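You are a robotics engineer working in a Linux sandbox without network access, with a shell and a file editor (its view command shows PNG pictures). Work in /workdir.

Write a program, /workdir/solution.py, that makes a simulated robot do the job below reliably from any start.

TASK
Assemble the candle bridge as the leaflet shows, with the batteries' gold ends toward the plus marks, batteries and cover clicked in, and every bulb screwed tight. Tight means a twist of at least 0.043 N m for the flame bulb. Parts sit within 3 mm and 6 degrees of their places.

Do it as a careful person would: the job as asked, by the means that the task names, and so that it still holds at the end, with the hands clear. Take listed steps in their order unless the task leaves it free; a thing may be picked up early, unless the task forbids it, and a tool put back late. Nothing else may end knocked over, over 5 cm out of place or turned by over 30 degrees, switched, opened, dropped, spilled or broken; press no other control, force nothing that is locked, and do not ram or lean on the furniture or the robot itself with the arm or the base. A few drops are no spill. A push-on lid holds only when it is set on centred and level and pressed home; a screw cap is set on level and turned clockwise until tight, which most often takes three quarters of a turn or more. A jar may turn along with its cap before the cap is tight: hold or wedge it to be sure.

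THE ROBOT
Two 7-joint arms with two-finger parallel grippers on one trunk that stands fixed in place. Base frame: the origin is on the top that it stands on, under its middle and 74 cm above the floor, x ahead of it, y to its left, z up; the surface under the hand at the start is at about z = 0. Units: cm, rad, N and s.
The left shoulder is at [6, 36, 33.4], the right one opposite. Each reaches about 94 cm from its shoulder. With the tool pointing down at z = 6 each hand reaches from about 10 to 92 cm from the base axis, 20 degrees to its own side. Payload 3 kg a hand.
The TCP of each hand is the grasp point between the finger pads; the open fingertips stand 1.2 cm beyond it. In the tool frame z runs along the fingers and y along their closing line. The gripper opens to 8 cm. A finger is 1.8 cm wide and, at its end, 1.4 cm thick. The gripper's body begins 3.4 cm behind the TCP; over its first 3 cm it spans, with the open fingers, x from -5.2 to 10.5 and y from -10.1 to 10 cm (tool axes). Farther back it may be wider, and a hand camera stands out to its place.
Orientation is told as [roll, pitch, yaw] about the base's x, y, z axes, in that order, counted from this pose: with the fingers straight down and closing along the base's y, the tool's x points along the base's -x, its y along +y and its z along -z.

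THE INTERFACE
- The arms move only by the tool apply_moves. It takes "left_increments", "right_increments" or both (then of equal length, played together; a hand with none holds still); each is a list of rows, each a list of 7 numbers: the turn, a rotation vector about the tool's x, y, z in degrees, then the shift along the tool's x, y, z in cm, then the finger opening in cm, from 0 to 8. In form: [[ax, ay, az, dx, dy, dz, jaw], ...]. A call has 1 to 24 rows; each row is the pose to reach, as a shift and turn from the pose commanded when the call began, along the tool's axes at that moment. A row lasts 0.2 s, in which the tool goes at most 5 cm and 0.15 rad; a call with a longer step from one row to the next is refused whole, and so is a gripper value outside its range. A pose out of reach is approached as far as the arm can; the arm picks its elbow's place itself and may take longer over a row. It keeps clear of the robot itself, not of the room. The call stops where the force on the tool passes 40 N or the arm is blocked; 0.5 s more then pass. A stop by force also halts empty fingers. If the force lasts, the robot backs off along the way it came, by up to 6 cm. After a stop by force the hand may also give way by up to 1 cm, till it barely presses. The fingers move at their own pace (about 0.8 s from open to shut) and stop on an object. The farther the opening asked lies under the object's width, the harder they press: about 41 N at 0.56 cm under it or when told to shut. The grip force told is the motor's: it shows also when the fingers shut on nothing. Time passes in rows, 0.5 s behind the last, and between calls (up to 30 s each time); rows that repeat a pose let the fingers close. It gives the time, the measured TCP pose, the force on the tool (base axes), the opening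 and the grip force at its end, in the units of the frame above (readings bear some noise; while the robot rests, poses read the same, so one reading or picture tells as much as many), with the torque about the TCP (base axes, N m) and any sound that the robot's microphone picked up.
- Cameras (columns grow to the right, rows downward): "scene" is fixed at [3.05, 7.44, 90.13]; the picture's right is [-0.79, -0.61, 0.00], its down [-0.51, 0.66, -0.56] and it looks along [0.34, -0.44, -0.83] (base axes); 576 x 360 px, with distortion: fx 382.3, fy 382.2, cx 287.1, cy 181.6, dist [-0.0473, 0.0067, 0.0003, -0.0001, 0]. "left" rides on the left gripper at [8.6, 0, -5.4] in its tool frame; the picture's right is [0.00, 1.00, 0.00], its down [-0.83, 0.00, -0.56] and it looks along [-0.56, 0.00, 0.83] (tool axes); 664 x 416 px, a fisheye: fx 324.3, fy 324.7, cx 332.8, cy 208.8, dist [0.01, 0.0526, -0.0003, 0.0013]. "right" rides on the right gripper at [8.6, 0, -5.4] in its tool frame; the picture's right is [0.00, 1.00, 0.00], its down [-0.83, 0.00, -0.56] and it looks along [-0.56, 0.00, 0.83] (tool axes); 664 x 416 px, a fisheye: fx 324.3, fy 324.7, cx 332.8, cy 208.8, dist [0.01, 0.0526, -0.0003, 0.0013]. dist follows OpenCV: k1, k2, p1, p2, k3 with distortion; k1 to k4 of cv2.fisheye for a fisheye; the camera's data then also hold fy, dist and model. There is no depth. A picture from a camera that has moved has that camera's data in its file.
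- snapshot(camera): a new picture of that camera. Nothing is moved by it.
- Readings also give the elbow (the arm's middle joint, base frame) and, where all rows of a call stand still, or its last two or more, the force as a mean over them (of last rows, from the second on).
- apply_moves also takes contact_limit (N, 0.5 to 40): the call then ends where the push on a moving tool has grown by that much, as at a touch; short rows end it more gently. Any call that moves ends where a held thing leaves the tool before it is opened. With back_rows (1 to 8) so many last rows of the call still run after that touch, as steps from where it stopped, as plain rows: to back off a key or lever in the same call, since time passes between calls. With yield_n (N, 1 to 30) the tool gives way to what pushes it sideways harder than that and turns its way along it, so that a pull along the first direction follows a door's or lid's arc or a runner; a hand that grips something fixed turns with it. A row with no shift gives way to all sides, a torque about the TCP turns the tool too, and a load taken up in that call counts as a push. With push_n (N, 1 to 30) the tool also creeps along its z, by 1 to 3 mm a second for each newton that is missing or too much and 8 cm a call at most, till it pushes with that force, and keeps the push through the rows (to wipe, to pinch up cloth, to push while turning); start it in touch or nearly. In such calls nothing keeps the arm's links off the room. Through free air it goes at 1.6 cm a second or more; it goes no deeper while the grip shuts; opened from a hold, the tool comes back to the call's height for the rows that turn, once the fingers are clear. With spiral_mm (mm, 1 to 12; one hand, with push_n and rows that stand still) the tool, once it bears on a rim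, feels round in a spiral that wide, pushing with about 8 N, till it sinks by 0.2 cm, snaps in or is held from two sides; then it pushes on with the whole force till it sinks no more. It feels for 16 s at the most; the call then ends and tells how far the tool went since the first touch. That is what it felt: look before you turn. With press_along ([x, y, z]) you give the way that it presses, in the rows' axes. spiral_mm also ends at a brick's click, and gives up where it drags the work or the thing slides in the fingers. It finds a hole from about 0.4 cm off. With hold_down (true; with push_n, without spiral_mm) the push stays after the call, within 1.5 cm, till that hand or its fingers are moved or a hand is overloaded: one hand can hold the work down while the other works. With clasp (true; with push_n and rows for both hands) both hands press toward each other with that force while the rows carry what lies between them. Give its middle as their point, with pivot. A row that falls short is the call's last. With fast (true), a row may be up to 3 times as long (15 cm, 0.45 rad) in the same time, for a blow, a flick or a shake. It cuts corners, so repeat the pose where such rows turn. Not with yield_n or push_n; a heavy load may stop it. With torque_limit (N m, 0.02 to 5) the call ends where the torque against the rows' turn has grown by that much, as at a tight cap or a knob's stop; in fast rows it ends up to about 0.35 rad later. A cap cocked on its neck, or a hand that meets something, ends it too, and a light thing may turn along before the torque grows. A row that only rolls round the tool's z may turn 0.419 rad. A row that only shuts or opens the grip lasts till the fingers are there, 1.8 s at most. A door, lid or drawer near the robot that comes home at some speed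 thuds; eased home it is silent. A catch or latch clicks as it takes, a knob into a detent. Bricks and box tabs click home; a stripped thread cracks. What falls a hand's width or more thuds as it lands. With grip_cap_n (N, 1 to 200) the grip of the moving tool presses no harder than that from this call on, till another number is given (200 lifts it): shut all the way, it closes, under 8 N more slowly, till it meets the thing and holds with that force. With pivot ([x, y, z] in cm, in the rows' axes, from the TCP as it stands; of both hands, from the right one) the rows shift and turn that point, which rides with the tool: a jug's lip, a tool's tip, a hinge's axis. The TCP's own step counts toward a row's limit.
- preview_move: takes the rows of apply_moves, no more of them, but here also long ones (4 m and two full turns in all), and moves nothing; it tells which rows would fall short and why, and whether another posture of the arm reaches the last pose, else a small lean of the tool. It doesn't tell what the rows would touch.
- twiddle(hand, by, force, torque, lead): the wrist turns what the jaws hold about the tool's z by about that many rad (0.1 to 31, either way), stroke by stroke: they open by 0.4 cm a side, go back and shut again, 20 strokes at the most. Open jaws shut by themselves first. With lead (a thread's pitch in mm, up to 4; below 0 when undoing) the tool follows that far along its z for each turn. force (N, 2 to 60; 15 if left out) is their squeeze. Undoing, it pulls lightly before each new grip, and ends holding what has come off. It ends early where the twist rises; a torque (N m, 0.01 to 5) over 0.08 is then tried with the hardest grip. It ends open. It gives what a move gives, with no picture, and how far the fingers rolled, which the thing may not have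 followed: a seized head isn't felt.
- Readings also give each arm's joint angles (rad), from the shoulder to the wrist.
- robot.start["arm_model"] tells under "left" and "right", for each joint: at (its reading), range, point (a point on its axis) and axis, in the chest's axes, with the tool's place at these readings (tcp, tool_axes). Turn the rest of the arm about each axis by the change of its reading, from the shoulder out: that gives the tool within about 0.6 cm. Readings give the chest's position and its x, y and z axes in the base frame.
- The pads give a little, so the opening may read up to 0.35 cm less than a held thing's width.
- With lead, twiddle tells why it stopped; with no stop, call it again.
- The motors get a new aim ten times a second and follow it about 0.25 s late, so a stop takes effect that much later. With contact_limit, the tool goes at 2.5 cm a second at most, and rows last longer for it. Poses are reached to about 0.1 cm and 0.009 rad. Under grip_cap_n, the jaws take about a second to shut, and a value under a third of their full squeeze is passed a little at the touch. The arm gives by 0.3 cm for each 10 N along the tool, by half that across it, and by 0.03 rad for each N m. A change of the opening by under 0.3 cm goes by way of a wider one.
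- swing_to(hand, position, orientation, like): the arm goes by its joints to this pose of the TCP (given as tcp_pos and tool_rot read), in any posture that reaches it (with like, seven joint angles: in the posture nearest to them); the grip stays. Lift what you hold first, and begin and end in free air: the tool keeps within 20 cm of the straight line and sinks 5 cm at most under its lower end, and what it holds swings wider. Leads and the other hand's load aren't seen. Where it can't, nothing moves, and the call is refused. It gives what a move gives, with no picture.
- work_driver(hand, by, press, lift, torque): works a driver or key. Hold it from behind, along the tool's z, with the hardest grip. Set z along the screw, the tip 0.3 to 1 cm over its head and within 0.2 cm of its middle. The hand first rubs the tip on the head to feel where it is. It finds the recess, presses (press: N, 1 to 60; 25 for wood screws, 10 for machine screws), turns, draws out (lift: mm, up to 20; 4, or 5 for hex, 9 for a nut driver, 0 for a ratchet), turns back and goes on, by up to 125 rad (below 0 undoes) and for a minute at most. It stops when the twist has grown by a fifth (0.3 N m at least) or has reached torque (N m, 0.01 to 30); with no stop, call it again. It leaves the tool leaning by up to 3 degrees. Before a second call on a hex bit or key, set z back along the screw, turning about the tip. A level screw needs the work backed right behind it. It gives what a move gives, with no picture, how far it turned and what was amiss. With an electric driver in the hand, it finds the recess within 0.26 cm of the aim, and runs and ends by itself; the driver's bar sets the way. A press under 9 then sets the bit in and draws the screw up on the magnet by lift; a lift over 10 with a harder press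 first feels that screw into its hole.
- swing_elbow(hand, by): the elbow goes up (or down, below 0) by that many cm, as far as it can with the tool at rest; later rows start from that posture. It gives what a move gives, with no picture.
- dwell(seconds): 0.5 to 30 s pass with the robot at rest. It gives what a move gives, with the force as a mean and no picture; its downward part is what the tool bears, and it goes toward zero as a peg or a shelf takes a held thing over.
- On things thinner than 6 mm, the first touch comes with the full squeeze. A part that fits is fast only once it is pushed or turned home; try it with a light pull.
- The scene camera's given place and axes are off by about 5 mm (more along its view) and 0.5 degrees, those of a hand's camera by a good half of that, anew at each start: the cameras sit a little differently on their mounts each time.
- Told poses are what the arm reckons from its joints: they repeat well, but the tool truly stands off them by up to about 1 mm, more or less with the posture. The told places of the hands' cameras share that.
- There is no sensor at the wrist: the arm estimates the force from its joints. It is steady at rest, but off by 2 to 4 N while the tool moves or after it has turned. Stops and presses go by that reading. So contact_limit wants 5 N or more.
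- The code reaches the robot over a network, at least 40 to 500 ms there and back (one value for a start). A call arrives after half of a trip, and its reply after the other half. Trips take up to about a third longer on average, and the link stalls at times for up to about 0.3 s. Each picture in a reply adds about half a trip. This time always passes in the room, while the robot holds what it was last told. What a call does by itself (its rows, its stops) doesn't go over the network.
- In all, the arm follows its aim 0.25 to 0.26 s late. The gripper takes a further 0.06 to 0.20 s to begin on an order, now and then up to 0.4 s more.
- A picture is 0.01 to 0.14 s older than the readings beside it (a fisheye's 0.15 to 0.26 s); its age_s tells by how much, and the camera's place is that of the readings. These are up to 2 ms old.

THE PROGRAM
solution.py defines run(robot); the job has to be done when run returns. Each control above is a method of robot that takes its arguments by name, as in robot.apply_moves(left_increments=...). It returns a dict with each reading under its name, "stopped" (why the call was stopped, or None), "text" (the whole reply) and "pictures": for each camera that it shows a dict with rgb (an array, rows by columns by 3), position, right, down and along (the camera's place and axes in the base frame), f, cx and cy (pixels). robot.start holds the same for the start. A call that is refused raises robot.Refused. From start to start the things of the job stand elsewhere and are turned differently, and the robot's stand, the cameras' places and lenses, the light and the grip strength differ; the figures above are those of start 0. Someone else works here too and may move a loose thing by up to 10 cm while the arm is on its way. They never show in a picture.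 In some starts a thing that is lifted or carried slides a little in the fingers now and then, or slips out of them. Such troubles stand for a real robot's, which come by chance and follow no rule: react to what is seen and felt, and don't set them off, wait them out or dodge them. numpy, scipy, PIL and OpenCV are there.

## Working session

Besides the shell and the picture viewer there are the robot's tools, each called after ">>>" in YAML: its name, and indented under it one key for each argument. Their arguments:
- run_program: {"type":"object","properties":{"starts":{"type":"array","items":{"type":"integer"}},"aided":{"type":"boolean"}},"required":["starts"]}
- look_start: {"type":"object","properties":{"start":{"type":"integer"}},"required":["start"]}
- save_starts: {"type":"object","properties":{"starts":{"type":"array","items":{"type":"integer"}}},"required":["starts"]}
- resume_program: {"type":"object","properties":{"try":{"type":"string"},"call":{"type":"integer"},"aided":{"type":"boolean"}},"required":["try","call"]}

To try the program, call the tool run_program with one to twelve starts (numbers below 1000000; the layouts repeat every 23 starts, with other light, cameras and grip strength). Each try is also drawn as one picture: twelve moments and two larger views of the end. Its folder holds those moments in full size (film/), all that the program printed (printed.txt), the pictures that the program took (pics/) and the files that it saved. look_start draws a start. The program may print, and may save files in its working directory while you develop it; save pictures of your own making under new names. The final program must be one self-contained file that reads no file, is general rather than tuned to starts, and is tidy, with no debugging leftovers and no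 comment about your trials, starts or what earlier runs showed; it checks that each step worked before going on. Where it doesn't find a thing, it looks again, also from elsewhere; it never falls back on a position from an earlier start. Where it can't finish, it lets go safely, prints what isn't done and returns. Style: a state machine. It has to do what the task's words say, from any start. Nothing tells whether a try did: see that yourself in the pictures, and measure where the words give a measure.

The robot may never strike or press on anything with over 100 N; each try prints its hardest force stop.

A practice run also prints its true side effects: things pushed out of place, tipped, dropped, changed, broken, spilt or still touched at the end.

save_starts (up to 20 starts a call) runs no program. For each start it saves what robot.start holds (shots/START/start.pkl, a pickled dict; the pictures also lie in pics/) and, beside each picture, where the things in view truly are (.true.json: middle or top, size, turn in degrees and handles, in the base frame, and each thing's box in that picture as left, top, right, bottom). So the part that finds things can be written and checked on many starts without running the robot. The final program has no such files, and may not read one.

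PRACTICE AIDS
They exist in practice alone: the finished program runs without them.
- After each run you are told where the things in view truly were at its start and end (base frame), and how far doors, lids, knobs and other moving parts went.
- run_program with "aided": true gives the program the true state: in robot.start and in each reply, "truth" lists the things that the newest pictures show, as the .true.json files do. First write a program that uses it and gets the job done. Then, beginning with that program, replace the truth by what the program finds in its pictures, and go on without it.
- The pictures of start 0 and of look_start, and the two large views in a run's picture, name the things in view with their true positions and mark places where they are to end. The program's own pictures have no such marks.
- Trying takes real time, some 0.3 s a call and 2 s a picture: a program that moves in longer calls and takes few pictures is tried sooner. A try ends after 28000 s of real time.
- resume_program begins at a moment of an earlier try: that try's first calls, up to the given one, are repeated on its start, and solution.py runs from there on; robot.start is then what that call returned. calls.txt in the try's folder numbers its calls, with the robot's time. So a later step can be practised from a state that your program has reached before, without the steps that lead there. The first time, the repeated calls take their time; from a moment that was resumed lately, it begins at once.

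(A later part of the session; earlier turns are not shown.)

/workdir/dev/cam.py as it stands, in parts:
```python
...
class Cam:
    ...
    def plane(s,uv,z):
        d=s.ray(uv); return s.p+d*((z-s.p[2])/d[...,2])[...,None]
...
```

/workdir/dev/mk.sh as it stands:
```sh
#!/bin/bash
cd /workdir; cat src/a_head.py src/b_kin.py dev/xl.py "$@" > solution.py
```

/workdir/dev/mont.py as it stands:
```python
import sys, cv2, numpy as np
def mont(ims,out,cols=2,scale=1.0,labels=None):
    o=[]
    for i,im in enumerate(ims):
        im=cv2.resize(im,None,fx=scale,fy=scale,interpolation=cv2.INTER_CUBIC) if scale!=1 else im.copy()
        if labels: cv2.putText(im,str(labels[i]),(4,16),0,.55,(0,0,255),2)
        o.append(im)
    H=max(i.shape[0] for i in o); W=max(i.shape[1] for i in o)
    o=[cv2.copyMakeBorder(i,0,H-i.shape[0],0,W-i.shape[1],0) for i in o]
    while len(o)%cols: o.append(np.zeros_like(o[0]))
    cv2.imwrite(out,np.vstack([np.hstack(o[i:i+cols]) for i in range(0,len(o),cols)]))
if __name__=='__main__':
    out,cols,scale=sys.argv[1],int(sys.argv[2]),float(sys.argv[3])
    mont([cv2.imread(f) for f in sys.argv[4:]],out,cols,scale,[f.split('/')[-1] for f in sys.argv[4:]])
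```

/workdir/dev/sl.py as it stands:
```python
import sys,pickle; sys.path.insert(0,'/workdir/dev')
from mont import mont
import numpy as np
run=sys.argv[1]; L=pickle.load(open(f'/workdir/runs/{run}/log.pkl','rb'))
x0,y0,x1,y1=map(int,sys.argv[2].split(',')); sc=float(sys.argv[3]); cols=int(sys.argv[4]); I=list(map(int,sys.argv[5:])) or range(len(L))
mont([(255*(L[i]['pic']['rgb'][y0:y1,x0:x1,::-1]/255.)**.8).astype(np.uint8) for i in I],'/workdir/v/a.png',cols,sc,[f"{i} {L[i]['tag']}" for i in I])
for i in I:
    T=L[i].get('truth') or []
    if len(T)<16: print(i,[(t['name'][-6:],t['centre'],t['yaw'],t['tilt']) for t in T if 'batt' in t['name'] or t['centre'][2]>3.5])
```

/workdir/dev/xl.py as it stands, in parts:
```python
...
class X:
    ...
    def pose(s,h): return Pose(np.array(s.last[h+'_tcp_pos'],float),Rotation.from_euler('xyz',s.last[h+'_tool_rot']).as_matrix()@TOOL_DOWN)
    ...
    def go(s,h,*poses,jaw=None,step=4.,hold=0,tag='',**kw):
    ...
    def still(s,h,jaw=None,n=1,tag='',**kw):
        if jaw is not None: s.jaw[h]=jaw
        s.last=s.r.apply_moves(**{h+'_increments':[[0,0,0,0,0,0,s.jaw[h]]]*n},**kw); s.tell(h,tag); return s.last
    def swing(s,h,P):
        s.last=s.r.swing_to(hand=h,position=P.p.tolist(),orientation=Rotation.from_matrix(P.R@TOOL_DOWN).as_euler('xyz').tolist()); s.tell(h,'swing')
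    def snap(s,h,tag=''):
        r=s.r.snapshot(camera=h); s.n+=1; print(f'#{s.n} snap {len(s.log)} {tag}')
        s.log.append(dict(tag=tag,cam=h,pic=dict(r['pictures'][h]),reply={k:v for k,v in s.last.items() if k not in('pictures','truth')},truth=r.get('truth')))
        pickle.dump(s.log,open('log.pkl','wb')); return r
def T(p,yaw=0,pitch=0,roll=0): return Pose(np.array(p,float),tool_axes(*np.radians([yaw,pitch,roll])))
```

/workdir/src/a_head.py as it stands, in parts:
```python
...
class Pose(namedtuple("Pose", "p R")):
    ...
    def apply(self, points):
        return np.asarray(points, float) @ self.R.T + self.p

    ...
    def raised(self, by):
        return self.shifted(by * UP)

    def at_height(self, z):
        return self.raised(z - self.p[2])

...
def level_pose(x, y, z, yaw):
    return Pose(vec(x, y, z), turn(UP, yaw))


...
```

View /workdir/v/a.png

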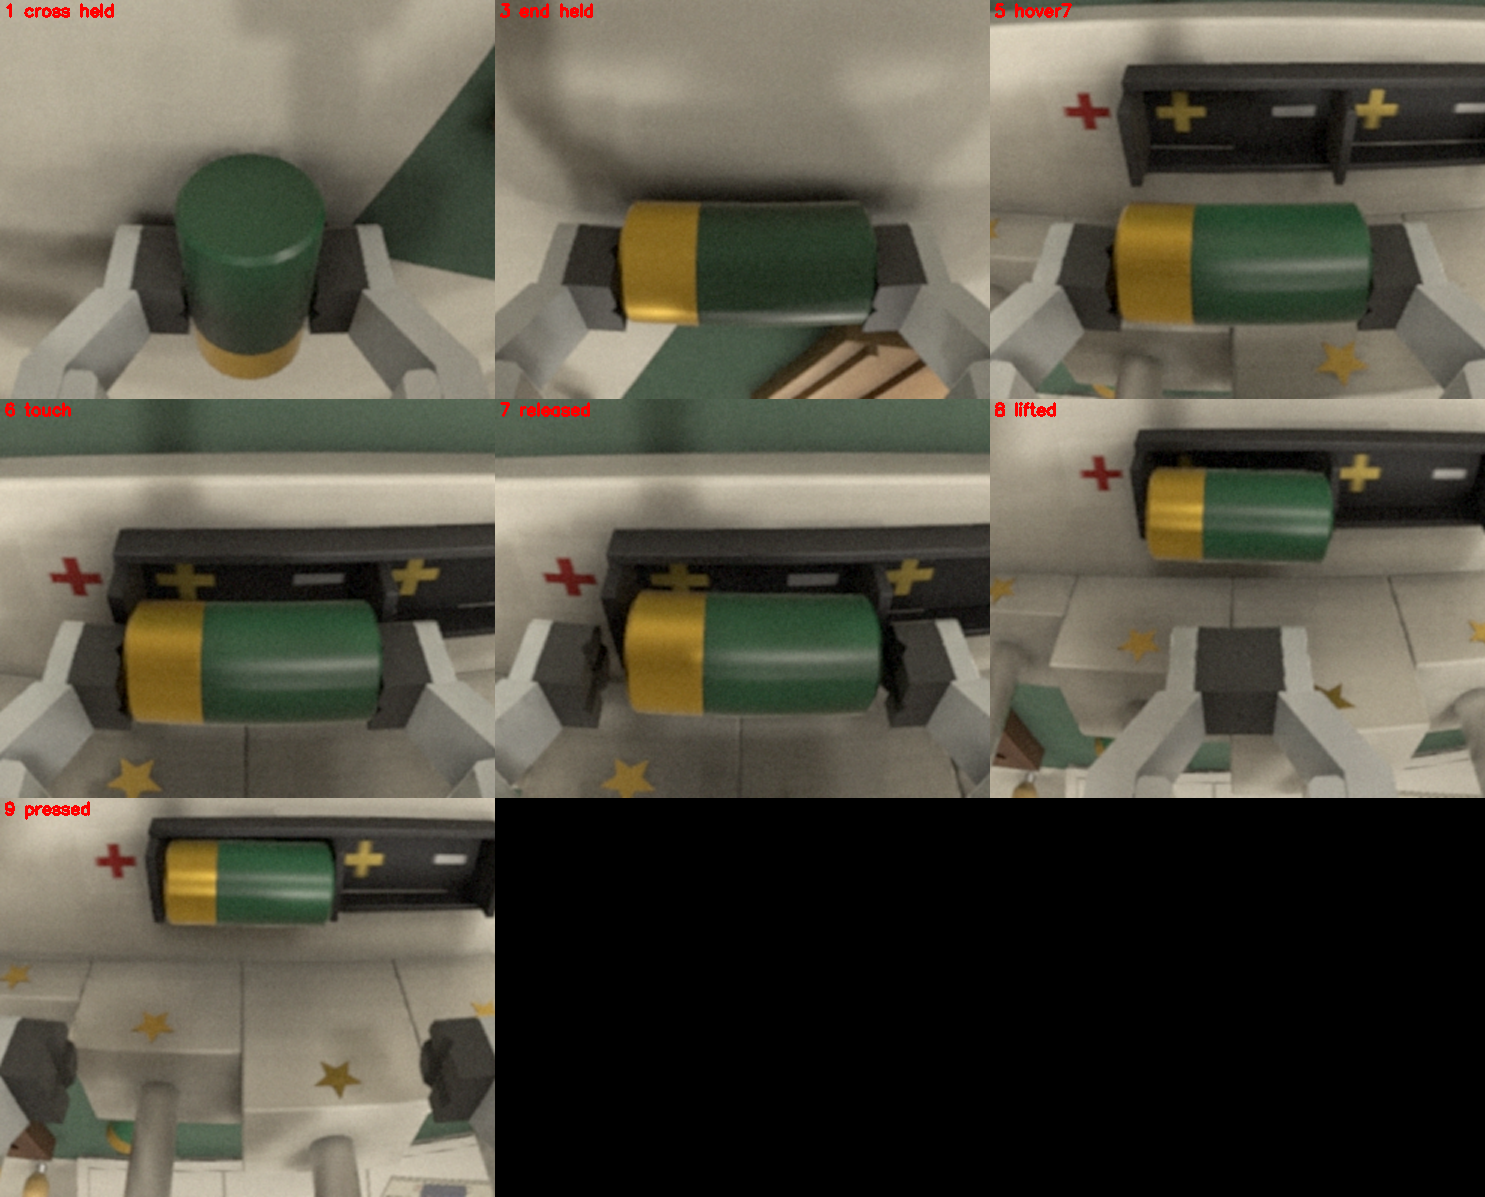

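```bash
cd /workdir
cat > dev/e6.py <<'E'
B=level_pose(33.3,-0.1,0,np.radians(-95))
def run(robot):
    x=X(robot); h='right'
    x.last=robot.dwell(seconds=.5)
    x.go(h,x.pose(h).at_height(16),T([36,-22,14],104),T([29.67,-28.74,10],104)); x.snap(h,'cover')
    x.go(h,T([29.67,-28.74,3.3],104),step=2,jaw=6.5); x.still(h,0,tag='grip'); x.snap(h,'held')
    x.go(h,T([29.67,-28.74,10],104),T([36,-22,14],85),T(B.apply([-3,-3.5,15]),85)); x.snap(h,'hover15')
    x.go(h,T(B.apply([-3,-3.5,12]),85),step=1); x.go(h,T(B.apply([-3,-3.5,12]),85),hold=1); x.snap(h,'hover12')
    x.go(h,T(B.apply([-3,-3.5,8]),85),step=.4,contact_limit=6); x.snap(h,'hover8')
E
dev/mk.sh dev/e6.py
```

```text
(no output)
```

>>> resume_program:
  try: "009_start20"
  call: 32
  aided: true

```text
start 20: the program ran to its end; ended at 64 s after 14 calls; force stops 1, the hardest at 40 N; side effects: cb cover is still touched; picture: runs/010_start20/film.png
truly, at the start (base frame, cm): candle bridge middle [33.3, -0.1, 7.4], turned -95.0 degrees; drip ring middle [22.1, 38.8, 0.6], turned -163.0 degrees; candle sleeve middle [20.0, 40.8, 2.9], turned 65.0 degrees; drip ring middle [21.3, 17.0, 0.6], turned 3.0 degrees; candle sleeve middle [25.8, 40.0, 2.9], turned 0.0 degrees; drip ring middle [46.8, -1.6, 0.6], turned 148.0 degrees; candle sleeve middle [17.3, 2.6, 2.9], turned -104.0 degrees; drip ring middle [32.2, 35.7, 0.6], turned -150.0 degrees; candle sleeve middle [15.8, 8.8, 2.9], turned 81.0 degrees; drip ring middle [43.8, 32.3, 0.6], turned -14.0 degrees; candle sleeve middle [22.6, 9.2, 2.9], turned 5.0 degrees; flame bulb middle [9.8, -13.0, 2.6], turned 119.0 degrees; flame bulb middle [57.1, -21.6, 2.6], turned -135.0 degrees; flame bulb middle [23.3, -30.0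, 2.6], turned -172.0 degrees; flame bulb middle [12.5, -19.9, 2.6], turned -150.0 degrees; flame bulb middle [19.9, -9.7, 2.6], turned -39.0 degrees
truly, at the end (base frame, cm): candle bridge middle [33.3, 0.0, 7.4], turned -95.0 degrees; drip ring middle [22.1, 38.8, 0.6], turned -163.0 degrees; candle sleeve middle [20.0, 40.8, 2.9], turned 65.0 degrees; drip ring middle [21.3, 17.0, 0.6], turned 3.0 degrees; candle sleeve middle [25.8, 40.0, 2.9], turned 0.0 degrees; drip ring middle [46.8, -1.6, 0.6], turned 148.0 degrees; candle sleeve middle [17.3, 2.6, 2.9], turned -104.0 degrees; drip ring middle [32.2, 35.7, 0.6], turned -150.0 degrees; candle sleeve middle [15.8, 8.8, 2.9], turned 81.0 degrees; drip ring middle [43.8, 32.3, 0.6], turned -14.0 degrees; candle sleeve middle [22.6, 9.2, 2.9], turned 5.0 degrees; flame bulb middle [57.1, -21.6, 2.6], turned -135.0 degrees; flame bulb middle [23.3, -30.0, 2.6], turned -172.0 degrees; flame bulb middle [19.9, -9.7, 2.6], turned -39.0 degrees; battery middle [46.5, -10.5, 1.3], turned -32.0 degrees; battery middle [29.5, -2.5, 2.6], turned -97.0 degrees
#1  err=[0.9  1.1  0.68] t=47.6 p=[30.57, -27.64, 10.68] r=[0.0, 0.0, 1.81] F=[1.1, -0.7, -1.9] T=[0.15, 0.0, -0.37] o=7.95 g=0.1  ['right hand out of reach, approached as far as the arm can: row 20 (row 20: joint 4 at its end (1 is at the shoulder); short by 1.7 cm and 0.0 rad)', 'stops so far: 1, the hardest at 40 N']
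#2 snap 0 cover
#3  err=[ 0.01  0.02 -0.02] t=49.2 p=[29.68, -28.72, 3.28] r=[0.0, 0.0, 1.819] F=[0.7, -0.1, -1.4] T=[-0.06, -0.12, -0.32] o=6.45 g=0.1  ['stops so far: 1, the hardest at 40 N']
#4 grip t=50.9 p=[29.68, -28.75, 3.23] r=[0.0, 0.0, 1.819] F=[0.0, 0.4, -2.0] T=[-0.12, -0.18, -0.27] o=3.99 g=25.5  ['stops so far: 1, the hardest at 40 N']
#5 snap 1 held
#6  err=[ -0.31 -31.93  -7.23] t=52.2 p=[29.76, -28.74, 7.77] r=[0.002, 0.0, 1.812] F=[0.4, -0.7, -2.6] T=[-0.18, 0.03, -0.37] o=3.99 g=26.0  ['right hand out of reach, approached as far as the arm can: row 2 (row 2: joint 4 at its end (1 is at the shoulder); short by 2.3 cm and 0.0 rad)', 'stops so far: 1, the hardest at 40 N']
#7 snap 2 hover15
#8  err=[ 0.02  0.01 -0.01] t=57.7 p=[30.01, -5.51, 10.84] r=[-0.004, 0.002, 1.576] F=[1.2, -1.2, -2.0] T=[0.18, -0.16, -0.28] o=3.99 g=26.6  ['stops so far: 1, the hardest at 40 N']
#9  err=[-0.01 -0.01 -0.06] t=60.1 p=[30.06, 3.18, 11.94] r=[0.005, -0.002, 1.484] F=[0.7, -1.4, -1.8] T=[0.21, -0.35, -0.23] o=3.99 g=25.8  ['stops so far: 1, the hardest at 40 N']
#10  err=[ 0.01 -0.03  0.06] t=61.1 p=[30.08, 3.16, 12.06] r=[0.005, -0.002, 1.486] F=[0.5, -1.1, -1.7] T=[0.12, -0.31, -0.24] o=3.99 g=25.9  ['stops so far: 1, the hardest at 40 N']
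#11 snap 3 hover12
#12  err=[0.01 0.06 0.04] t=64.1 p=[30.08, 3.25, 8.04] r=[-0.002, 0.002, 1.478] F=[0.1, 0.7, -0.2] T=[-0.15, 0.17, 0.05] o=3.99 g=26.0  ['stops so far: 1, the hardest at 40 N']
#13 snap 4 hover8
```

```bash
cd /workdir && python3 dev/sl.py 010_start20 0,0,664,416 1.1 2 0 1 3 4
```

```text
(no output)
```

View /workdir/v/a.png

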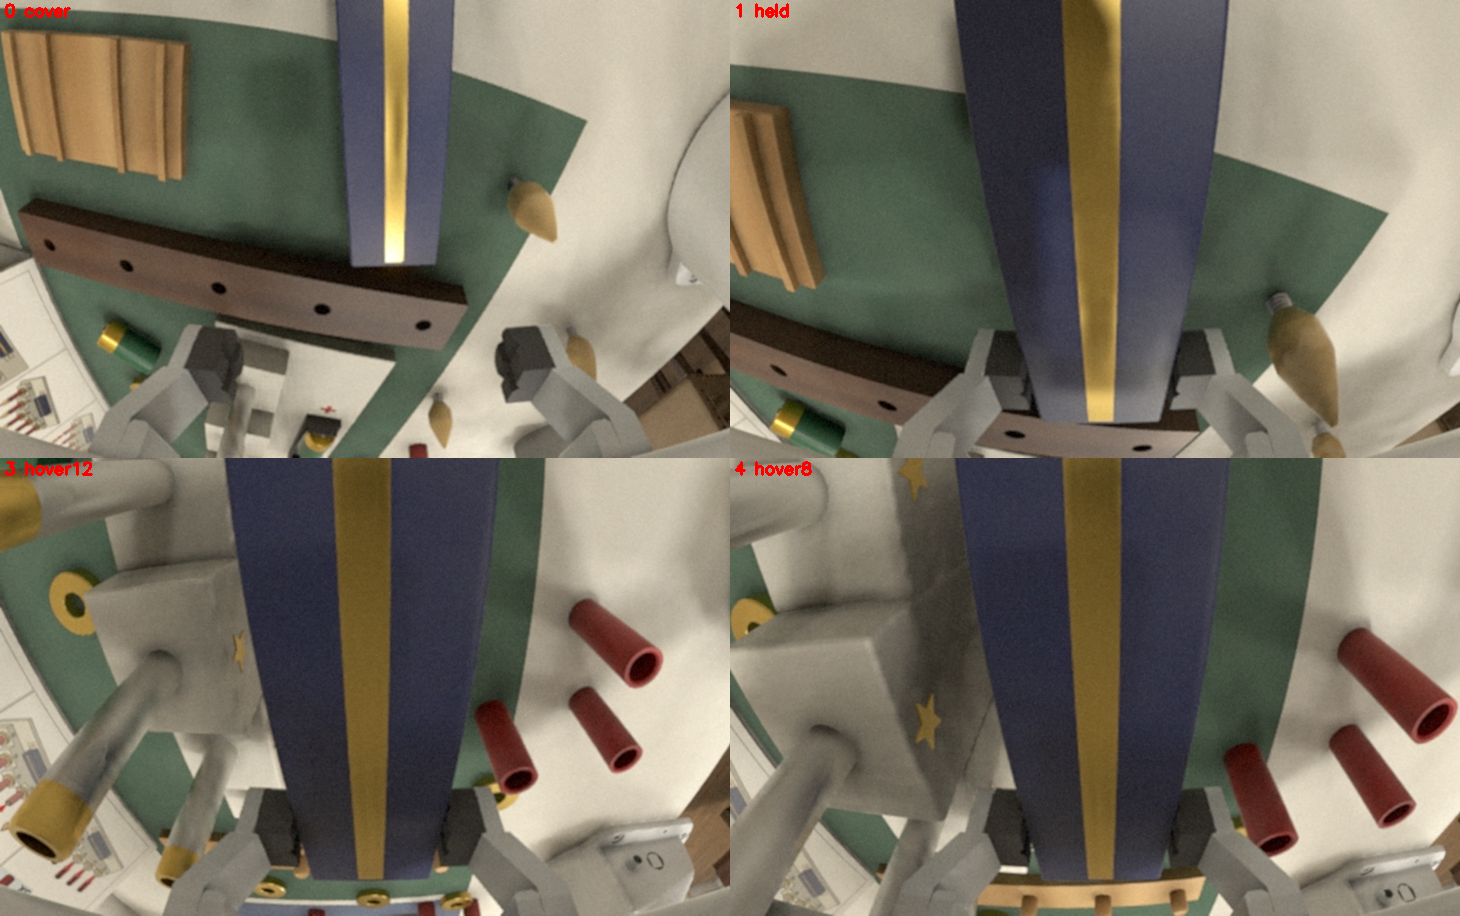

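```bash
cd /workdir && python3 - <<'E'
import sys; sys.path.insert(0,'/workdir/dev')
from cam import *
exec(open('src/a_head.py').read())
L=pickle.load(open('runs/010_start20/log.pkl','rb'))
for l in L: print([(t['name'],t['centre'],t['yaw']) for t in l['truth'] if 'cover' in t['name']])
l=L[0]; c=Cam(l['pic']); print(c.plane([[352/1.1,266/1.1],[436/1.1,264/1.1]],3.1))
l=L[1]; c=Cam(l['pic']); print(c.plane([[(1040-730)/1.1,421/1.1],[(1160-730)/1.1,421/1.1]],3.1))
E
cat > dev/e7.py <<'E'
B=level_pose(33.3,-0.05,0,np.radians(-95))
def run(robot):
    x=X(robot); h='right'; x.jaw[h]=0
    x.last=robot.dwell(seconds=.5)
    for z in (7,6.2,5.6,5.2,5.0,4.8,4.6,4.4,4.2):
        x.go(h,T(B.apply([-3,-3.5,z]),85),step=.2,contact_limit=10,tag=str(z))
        if x.last['stopped']: break
    x.snap(h,'down')
    x.still(h,5.5); x.snap(h,'released')
    x.go(h,x.pose(h).at_height(14),step=2); x.snap(h,'up')
    x.go(h,T(B.apply([0,-3.5,14]),-5),jaw=8); x.snap(h,'side')
E
dev/mk.sh dev/e7.py; wc -l runs/010_start20/calls.txt; tail -2 runs/010_start20/calls.txt
```

```text
[]
[]
[]
[]
[]
[[ 30.5754584  -25.41582445   3.1       ]
 [ 26.69922262 -26.45923291   3.1       ]]
[[ 30.70308326 -25.28796957   3.1       ]
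 [ 26.62946613 -26.28266919   3.1       ]]
46 runs/010_start20/calls.txt
45 64.1 s apply_moves
46 64.2 s snapshot
```

>>> resume_program:
  try: "010_start20"
  call: 46
  aided: true

```text
start 20: the program ran to its end; ended at 76 s after 11 calls; force stops 0; side effects: none; picture: runs/011_start20/film.png
truly, at the start (base frame, cm): candle bridge middle [33.3, -0.1, 7.4], turned -95.0 degrees; drip ring middle [22.1, 38.8, 0.6], turned -163.0 degrees; candle sleeve middle [20.0, 40.8, 2.9], turned 65.0 degrees; drip ring middle [21.3, 17.0, 0.6], turned 3.0 degrees; candle sleeve middle [25.8, 40.0, 2.9], turned 0.0 degrees; drip ring middle [46.8, -1.6, 0.6], turned 148.0 degrees; candle sleeve middle [17.3, 2.6, 2.9], turned -104.0 degrees; drip ring middle [32.2, 35.7, 0.6], turned -150.0 degrees; candle sleeve middle [15.8, 8.8, 2.9], turned 81.0 degrees; drip ring middle [43.8, 32.3, 0.6], turned -14.0 degrees; candle sleeve middle [22.6, 9.2, 2.9], turned 5.0 degrees; flame bulb middle [9.8, -13.0, 2.6], turned 119.0 degrees; flame bulb middle [57.1, -21.6, 2.6], turned -135.0 degrees; flame bulb middle [23.3, -30.0, 2.6], turned -172.0 degrees; flame bulb middle [12.5, -19.9, 2.6], turned -150.0 degrees; flame bulb middle [19.9, -9.7, 2.6], turned -39.0 degrees
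truly, at the end (base frame, cm): candle bridge middle [33.5, -0.1, 7.4], turned -95.0 degrees; drip ring middle [22.1, 38.8, 0.6], turned -163.0 degrees; candle sleeve middle [20.0, 40.8, 2.9], turned 65.0 degrees; drip ring middle [21.3, 17.0, 0.6], turned 3.0 degrees; candle sleeve middle [25.8, 40.0, 2.9], turned 0.0 degrees; drip ring middle [46.8, -1.6, 0.6], turned 148.0 degrees; candle sleeve middle [17.3, 2.6, 2.9], turned -104.0 degrees; drip ring middle [32.2, 35.7, 0.6], turned -150.0 degrees; candle sleeve middle [15.8, 8.8, 2.9], turned 81.0 degrees; drip ring middle [43.8, 32.3, 0.6], turned -14.0 degrees; candle sleeve middle [22.6, 9.2, 2.9], turned 5.0 degrees; flame bulb middle [9.8, -13.0, 2.6], turned 119.0 degrees; flame bulb middle [57.1, -21.6, 2.6], turned -135.0 degrees; flame bulb middle [23.3, -30.0, 2.6], turned -172.0 degrees; flame bulb middle [12.5, -19.9, 2.6], turned -150.0 degrees; flame bulb middle [19.9, -9.7, 2.6], turned -39.0 degrees
#1 7 err=[-0.   -0.02 -0.04] t=67.1 p=[30.07, 3.22, 6.96] r=[-0.002, 0.002, 1.478] F=[0.1, -0.8, -0.6] T=[0.06, -0.1, 0.01] o=3.99 g=25.6  ['stops so far: 1, the hardest at 40 N']
#2 6.2 err=[0.06 0.06 0.1 ] t=68.5 p=[30.13, 3.3, 6.3] r=[-0.003, 0.005, 1.491] F=[0.3, 2.5, 1.8] T=[-0.32, -0.17, 0.14] o=3.99 g=26.4  ['stops so far: 1, the hardest at 40 N']
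#3 5.6 err=[0.06 0.11 0.59] t=69.9 p=[30.13, 3.35, 6.19] r=[-0.009, 0.003, 1.492] F=[-0.3, 1.6, 3.0] T=[-0.2, -0.14, 0.09] o=3.99 g=25.7 stopped in row 4 (right hand): the force on the tool changed by as much as was asked; the commanded pose now lies on the row's line, as far along as the tool got ['stops so far: 1, the hardest at 40 N', "stopped in row 4 (right hand): the force on the tool changed by as much as was asked; the commanded pose now lies on the row's line, as far along as the tool got"]
#4 snap 0 down
#5  t=71.0 p=[29.99, 3.34, 6.24] r=[-0.012, 0.004, 1.489] F=[-4.1, 2.2, 4.9] T=[-0.17, -0.28, 0.12] o=5.4 g=0.1  ['stops so far: 1, the hardest at 40 N']
#6 snap 1 released
#7  err=[ 0.14 -0.21 -0.09] t=72.5 p=[30.13, 3.13, 13.91] r=[-0.005, -0.005, 1.483] F=[-0.7, 0.7, 0.7] T=[0.14, 0.05, -0.31] o=5.49 g=0.0  ['stops so far: 1, the hardest at 40 N']
#8 snap 2 up
#9  err=[ 0.03  0.05 -0.06] t=75.9 p=[29.84, 0.31, 13.94] r=[0.0, 0.009, -0.087] F=[-0.8, -0.5, 2.7] T=[0.2, 0.16, 0.11] o=7.98 g=0.0  ['stops so far: 1, the hardest at 40 N']
#10 snap 3 side
```

```bash
cd /workdir && python3 dev/sl.py 011_start20 0,0,664,416 1.1 2
```

```text
(no output)
```

View /workdir/v/a.png

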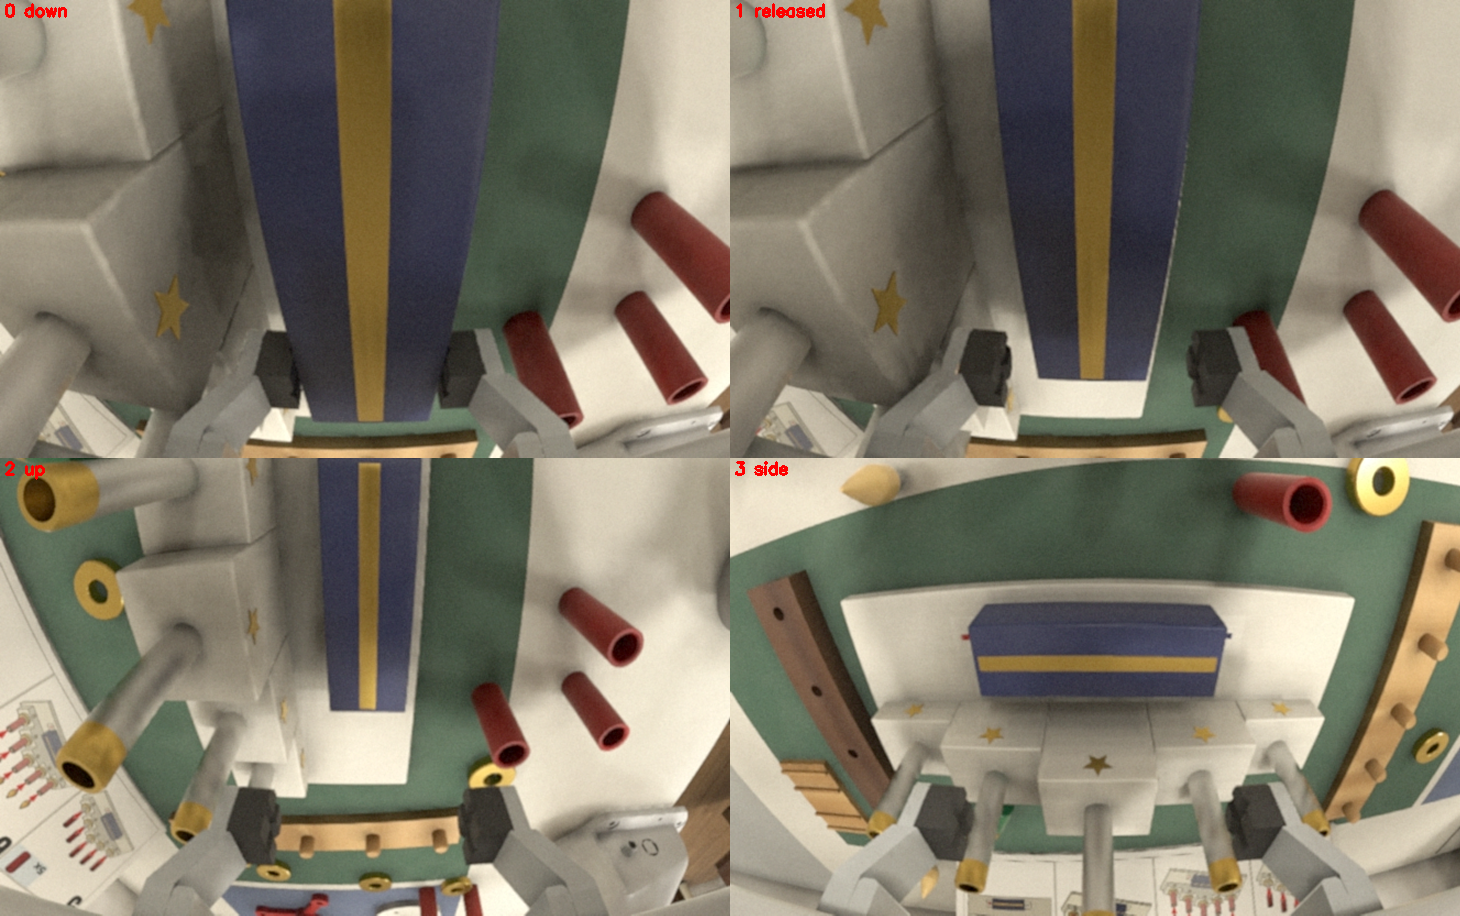

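```bash
cd /workdir
cat > dev/e8.py <<'E'
B=level_pose(33.5,-0.1,0,np.radians(-95))
def run(robot):
    x=X(robot); h='right'
    x.last=robot.dwell(seconds=.5)
    x.go(h,T(B.apply([0,-3.5,7]),-5),jaw=0)
    x.go(h,T(B.apply([0,-3.5,5]),-5),step=.2,contact_limit=5,tag='touch')
    for i in range(7):
        x.go(h,x.pose(h).raised(-.15-max(0,x.last['right_contact_force'][2])*.03*0),step=.1,tag='press')
        if x.last['right_contact_force'][2]>28: break
    x.go(h,T(B.apply([0,-3.5,14]),-5)); x.still(h,8); x.snap(h,'pressed')
    x.go(h,T([35,-15,22],-5),T([40,-45,30],-5))
    h='left'
    x.swing(h,T([43.8,32.3,20],0)); x.go(h,T([43.8,32.3,8],0)); x.snap(h,'ring')
    x.go(h,T([43.8,32.3,1.4],0),step=2,jaw=6); x.still(h,0,tag='grip'); x.snap(h,'ring held')
    P=B.apply([-12,3.5,10.4])
    x.go(h,T([43.8,32.3,14],0),T(P+[0,0,2.4],-5)); x.go(h,T(P+[0,0,2.4],-5)); x.snap(h,'ring hover')
    x.go(h,T(P+[0,0,-.7],-5),step=.2,contact_limit=6); x.snap(h,'ring down'); x.still(h,6); x.snap(h,'ring released')
    x.go(h,T(P+[0,0,7],-5)); x.snap(h,'ring on')
    x.go(h,T([24,9.2,17],0),T([22.6,9.2,12],0)); x.snap(h,'sleeve')
    x.go(h,T([22.6,9.2,5.5],0),step=2,jaw=5); x.still(h,0,tag='grip'); x.snap(h,'sleeve held')
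    x.go(h,T([24,9.2,18],0),T(P+[0,0,6.5],-5)); x.go(h,T(P+[0,0,6.5],-5)); x.snap(h,'sleeve hover')
    x.go(h,T(P+[0,0,4],-5),step=.2,contact_limit=6); x.go(h,T(P+[0,0,-.7],-5),step=.5,contact_limit=6); x.snap(h,'sleeve down'); x.still(h,5)
    x.go(h,T(P+[0,0,7],-5)); x.snap(h,'sleeve on')
    x.go(h,T([24,-2,18],0),T([19.9,-9.7,11],0)); x.snap(h,'bulb')
    x.go(h,T([19.9,-9.7,2.9],0),step=2,jaw=5); x.still(h,0,tag='grip',grip_cap_n=15); x.snap(h,'bulb held')
    x.go(h,T([19.9,-9.7,19],0),T(P+[0,0,8],-5),T(P+[0,0,3.9],-5)); x.go(h,T(P+[0,0,3.9],-5)); x.snap(h,'bulb hover')
    x.go(h,T(P+[0,0,1],-5),step=.15,contact_limit=5); x.snap(h,'bulb down')
E
dev/mk.sh dev/e8.py; tail -1 runs/011_start20/calls.txt
```

```text
57 76.0 s snapshot
```

>>> resume_program:
  try: "011_start20"
  call: 57
  aided: true

```text
start 20: the program ran to its end; ended at 142 s after 53 calls; force stops 0; side effects: cb bulb is still touched; picture: runs/012_start20/film.png
truly, at the start (base frame, cm): candle bridge middle [33.3, -0.1, 7.4], turned -95.0 degrees; drip ring middle [22.1, 38.8, 0.6], turned -163.0 degrees; candle sleeve middle [20.0, 40.8, 2.9], turned 65.0 degrees; drip ring middle [21.3, 17.0, 0.6], turned 3.0 degrees; candle sleeve middle [25.8, 40.0, 2.9], turned 0.0 degrees; drip ring middle [46.8, -1.6, 0.6], turned 148.0 degrees; candle sleeve middle [17.3, 2.6, 2.9], turned -104.0 degrees; drip ring middle [32.2, 35.7, 0.6], turned -150.0 degrees; candle sleeve middle [15.8, 8.8, 2.9], turned 81.0 degrees; drip ring middle [43.8, 32.3, 0.6], turned -14.0 degrees; candle sleeve middle [22.6, 9.2, 2.9], turned 5.0 degrees; flame bulb middle [9.8, -13.0, 2.6], turned 119.0 degrees; flame bulb middle [57.1, -21.6, 2.6], turned -135.0 degrees;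 flame bulb middle [23.3, -30.0, 2.6], turned -172.0 degrees; flame bulb middle [12.5, -19.9, 2.6], turned -150.0 degrees; flame bulb middle [19.9, -9.7, 2.6], turned -39.0 degrees
truly, at the end (base frame, cm): candle bridge middle [33.4, -0.1, 7.4], turned -95.0 degrees; drip ring middle [22.1, 38.8, 0.6], turned -163.0 degrees; candle sleeve middle [20.0, 40.8, 2.9], turned 65.0 degrees; drip ring middle [21.3, 17.0, 0.6], turned 3.0 degrees; candle sleeve middle [25.8, 40.0, 2.9], turned 0.0 degrees; drip ring middle [46.8, -1.6, 0.6], turned 148.0 degrees; candle sleeve middle [17.3, 2.6, 2.9], turned -104.0 degrees; drip ring middle [32.2, 35.7, 0.6], turned -150.0 degrees; candle sleeve middle [15.8, 8.8, 2.9], turned 81.0 degrees; drip ring middle [37.9, 11.5, 4.0], turned -27.0 degrees; candle sleeve middle [38.0, 11.5, 7.4], turned -1.0 degrees; flame bulb middle [57.1, -21.6, 2.6], turned -135.0 degrees; flame bulb middle [23.3, -30.0, 2.6], turned -172.0 degrees; flame bulb middle [12.5, -19.9, 2.6], turned -150.0 degrees; flame bulb middle [37.9, 11.6, 12.6], turned -47.0 degrees; battery middle [46.5, -10.5, 1.3], turned -32.0 degrees
.41] r=[-0.004, -0.004, -0.088] F=[1.5, 0.0, 0.0] T=[-0.27, 0.22, 0.1] o=2.16 g=25.6  ['stops so far: 1, the hardest at 40 N']
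#38  err=[-0.   -0.05  1.11] t=125.3 p=[38.03, 11.5, 10.81] r=[0.004, 0.0, -0.091] F=[-1.3, -2.6, -0.4] T=[-0.01, -0.33, -0.08] o=2.16 g=25.8 stopped in row 10 (left hand): the force on the tool changed by as much as was asked; the commanded pose now lies on the row's line, as far along as the tool got ['stops so far: 1, the hardest at 40 N', "stopped in row 10 (left hand): the force on the tool changed by as much as was asked; the commanded pose now lies on the row's line, as far along as the tool got"]
#39 snap 10 sleeve down
#40  t=126.6 p=[38.01, 11.6, 10.8] r=[0.004, 0.0, -0.091] F=[-0.8, -0.9, -0.1] T=[0.05, -0.28, -0.26] o=4.98 g=0.1  ['stops so far: 1, the hardest at 40 N']
#41  err=[-0.03  0.02 -0.03] t=127.6 p=[38.0, 11.57, 17.37] r=[0.003, 0.002, -0.082] F=[0.9, -1.3, -0.4] T=[0.06, -0.26, -0.21] o=4.98 g=0.1  ['stops so far: 1, the hardest at 40 N']
#42 snap 11 sleeve on
#43  err=[ 0.04 -0.03  0.06] t=130.2 p=[19.94, -9.73, 11.06] r=[0.0, 0.0, 0.0] F=[1.1, -1.1, -1.5] T=[0.23, 0.11, 0.09] o=4.98 g=0.1  ['stops so far: 1, the hardest at 40 N']
#44 snap 12 bulb
#45  err=[ 0.04  0.04 -0.09] t=131.9 p=[19.94, -9.66, 2.81] r=[-0.002, 0.0, -0.002] F=[-0.2, -1.1, -0.6] T=[0.07, -0.18, 0.12] o=4.98 g=0.0  ['stops so far: 1, the hardest at 40 N']
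#46 grip t=134.1 p=[19.93, -9.65, 2.81] r=[-0.002, 0.0, -0.002] F=[-0.2, -1.2, -0.5] T=[0.16, -0.16, 0.12] o=1.89 g=14.9  ['stops so far: 1, the hardest at 40 N']
#47 snap 13 bulb held
#48  err=[-0.01 -0.03  0.1 ] t=137.7 p=[38.02, 11.52, 14.4] r=[0.004, -0.005, -0.084] F=[-0.5, -0.2, 1.5] T=[0.11, -0.23, -0.06] o=1.89 g=14.8  ['stops so far: 1, the hardest at 40 N']
#49  err=[-0.01  0.03 -0.05] t=138.5 p=[38.02, 11.58, 14.25] r=[0.0, 0.003, -0.091] F=[-1.2, -1.1, 0.1] T=[0.07, -0.43, -0.04] o=1.89 g=14.9  ['stops so far: 1, the hardest at 40 N']
#50 snap 14 bulb hover
#51  err=[-0.05 -0.04  1.3 ] t=141.7 p=[37.98, 11.51, 12.7] r=[0.0, 0.003, -0.091] F=[0.3, 0.4, 2.2] T=[-0.16, 0.21, 0.02] o=1.89 g=14.6 stopped in row 12 (left hand): the force on the tool changed by as much as was asked; the commanded pose now lies on the row's line, as far along as the tool got ['stops so far: 1, the hardest at 40 N', "stopped in row 12 (left hand): the force on the tool changed by as much as was asked; the commanded pose now lies on the row's line, as far along as the tool got"]
#52 snap 15 bulb down
```

```bash
cd /workdir && sed "s/'stops so far[^']*',\? \?//; s/ T=\[[^]]*\]//; s/\"stopped in.*//" runs/012_start20/printed.txt | grep -v snap\  | cut -c1-200; python3 dev/sl.py 012_start20 190,130,480,416 1.25 4
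```

```text
#1  err=[-0.01 -0.1   0.02] t=78.6 p=[30.0, 0.11, 7.02] r=[-0.002, -0.002, -0.091] F=[-1.3, 0.0, 3.0] o=0.0 g=13.4  []
#2 touch err=[0.05 0.05 0.56] t=81.2 p=[30.06, 0.26, 5.56] r=[-0.002, 0.0, -0.091] F=[0.5, -0.5, 0.4] o=0.0 g=12.6 stopped in row 10 (right hand): the force on the tool changed by as much as was asked
#3 press err=[0.01 0.01 0.14] t=82.2 p=[30.07, 0.27, 5.55] r=[-0.002, 0.0, -0.091] F=[0.1, -0.4, 2.4] o=0.0 g=13.0  []
#4 press err=[0.   0.   0.14] t=83.2 p=[30.07, 0.27, 5.54] r=[-0.002, 0.0, -0.091] F=[-1.4, -1.3, 8.3] o=0.0 g=13.2  []
#5 press err=[0.   0.   0.15] t=84.2 p=[30.07, 0.27, 5.54] r=[-0.002, 0.0, -0.091] F=[-2.4, -1.8, 11.6] o=0.0 g=13.4  []
#6 press err=[0.01 0.   0.14] t=85.2 p=[30.08, 0.27, 5.53] r=[0.0, 0.0, -0.091] F=[-4.0, -2.6, 17.4] o=0.0 g=13.2  []
#7 press err=[0.01 0.01 0.15] t=86.3 p=[30.09, 0.28, 5.53] r=[0.002, 0.0, -0.087] F=[-5.7, -2.9, 21.1] o=0.0 g=13.1  []
#8 press err=[0.   0.   0.14] t=87.3 p=[30.09, 0.28, 5.52] r=[0.002, 0.0, -0.087] F=[-7.1, -3.9, 27.3] o=0.0 g=13.3  []
#9 press err=[0.01 0.   0.15] t=88.3 p=[30.1, 0.28, 5.52] r=[0.002, 0.0, -0.087] F=[-7.8, -4.6, 30.6] o=0.0 g=13.0  []
#10  err=[-0.09 -0.01 -1.02] t=89.5 p=[29.92, 0.2, 12.98] r=[0.0, -0.001, -0.084] F=[0.9, 0.5, -2.2] o=0.0 g=13.3  []
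#11  t=91.0 p=[29.92, 0.21, 12.96] r=[0.0, 0.0, -0.084] F=[0.6, 0.7, -1.6] o=7.98 g=0.0  []
#13  err=[-0.09 -0.01  0.1 ] t=94.4 p=[39.91, -45.01, 30.1] r=[0.0, 0.004, -0.088] F=[-0.4, 0.7, -1.3] o=7.98 g=0.0  []
#14 swing t=96.1 p=[43.78, 32.33, 20.01] r=[0.003, 0.002, -0.002] F=[-0.7, 0.6, -0.3] o=8.01 g=0.1  []
#15  err=[ 0.06 -0.05 -0.03] t=97.7 p=[43.86, 32.25, 7.97] r=[-0.002, 0.002, -0.003] F=[0.2, 0.9, -1.2] o=8.01 g=0.1  []
#17  err=[0.01 0.01 0.01] t=99.2 p=[43.81, 32.31, 1.41] r=[0.002, -0.003, 0.005] F=[-0.5, 1.6, -1.3] o=6.0 g=0.1  []
#18 grip t=100.4 p=[43.8, 32.27, 1.4] r=[0.002, -0.003, 0.005] F=[0.1, 1.2, -2.1] o=3.78 g=26.0  []
#20  err=[-0.06  0.03  0.04] t=103.2 p=[37.97, 11.58, 12.84] r=[-0.002, 0.0, -0.087] F=[0.3, -0.1, -1.4] o=3.78 g=25.9  []
#21  err=[-0.01 -0.03  0.04] t=104.0 p=[38.02, 11.52, 12.84] r=[-0.002, -0.002, -0.087] F=[0.4, 0.2, -1.3] o=3.78 g=26.2  []
#23  err=[0.06 0.01 0.03] t=108.0 p=[38.09, 11.56, 9.73] r=[-0.002, -0.002, -0.087] F=[-0.1, 0.6, -0.7] o=3.66 g=25.9  []
#25  t=109.3 p=[38.1, 11.6, 9.72] r=[-0.003, -0.002, -0.085] F=[0.5, 3.1, -1.0] o=5.91 g=0.2  []
#27  err=[-0.06 -0.06 -0.03] t=110.5 p=[37.97, 11.49, 17.37] r=[0.003, 0.0, -0.089] F=[0.4, 0.9, 0.7] o=5.94 g=0.1  []
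#29  err=[-0.04  0.06  0.04] t=112.5 p=[22.56, 9.26, 12.04] r=[0.004, 0.005, -0.003] F=[1.1, -0.2, 0.9] o=5.94 g=0.0  []
#31  err=[ 0.13 -0.05  0.06] t=114.2 p=[22.73, 9.15, 5.56] r=[-0.005, -0.002, 0.005] F=[0.1, -0.1, -0.2] o=4.95 g=0.0  []
#32 grip t=115.9 p=[22.72, 9.17, 5.53] r=[-0.005, -0.002, 0.005] F=[-0.1, -0.5, -0.6] o=2.16 g=26.3  []
#34  err=[-0.   -0.04 -0.05] t=118.6 p=[38.03, 11.51, 16.85] r=[0.0, 0.003, -0.089] F=[0.5, -0.2, 0.6] o=2.16 g=26.0  []
#35  err=[-0.01  0.    0.06] t=119.4 p=[38.02, 11.55, 16.96] r=[0.0, 0.0, -0.089] F=[0.2, -1.1, -0.5] o=2.16 g=26.5  []
#37  err=[-0.   -0.08  0.01] t=122.8 p=[38.03, 11.47, 14.41] r=[-0.004, -0.004, -0.088] F=[1.5, 0.0, 0.0] o=2.16 g=25.6  []
#38  err=[-0.   -0.05  1.11] t=125.3 p=[38.03, 11.5, 10.81] r=[0.004, 0.0, -0.091] F=[-1.3, -2.6, -0.4] o=2.16 g=25.8 stopped in row 10 (left hand): the force on the tool changed by as much as was ask
#40  t=126.6 p=[38.01, 11.6, 10.8] r=[0.004, 0.0, -0.091] F=[-0.8, -0.9, -0.1] o=4.98 g=0.1  []
#41  err=[-0.03  0.02 -0.03] t=127.6 p=[38.0, 11.57, 17.37] r=[0.003, 0.002, -0.082] F=[0.9, -1.3, -0.4] o=4.98 g=0.1  []
#43  err=[ 0.04 -0.03  0.06] t=130.2 p=[19.94, -9.73, 11.06] r=[0.0, 0.0, 0.0] F=[1.1, -1.1, -1.5] o=4.98 g=0.1  []
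#45  err=[ 0.04  0.04 -0.09] t=131.9 p=[19.94, -9.66, 2.81] r=[-0.002, 0.0, -0.002] F=[-0.2, -1.1, -0.6] o=4.98 g=0.0  []
#46 grip t=134.1 p=[19.93, -9.65, 2.81] r=[-0.002, 0.0, -0.002] F=[-0.2, -1.2, -0.5] o=1.89 g=14.9  []
#48  err=[-0.01 -0.03  0.1 ] t=137.7 p=[38.02, 11.52, 14.4] r=[0.004, -0.005, -0.084] F=[-0.5, -0.2, 1.5] o=1.89 g=14.8  []
#49  err=[-0.01  0.03 -0.05] t=138.5 p=[38.02, 11.58, 14.25] r=[0.0, 0.003, -0.091] F=[-1.2, -1.1, 0.1] o=1.89 g=14.9  []
#51  err=[-0.05 -0.04  1.3 ] t=141.7 p=[37.98, 11.51, 12.7] r=[0.0, 0.003, -0.091] F=[0.3, 0.4, 2.2] o=1.89 g=14.6 stopped in row 12 (left hand): the force on the tool changed by as much as was asked;
```

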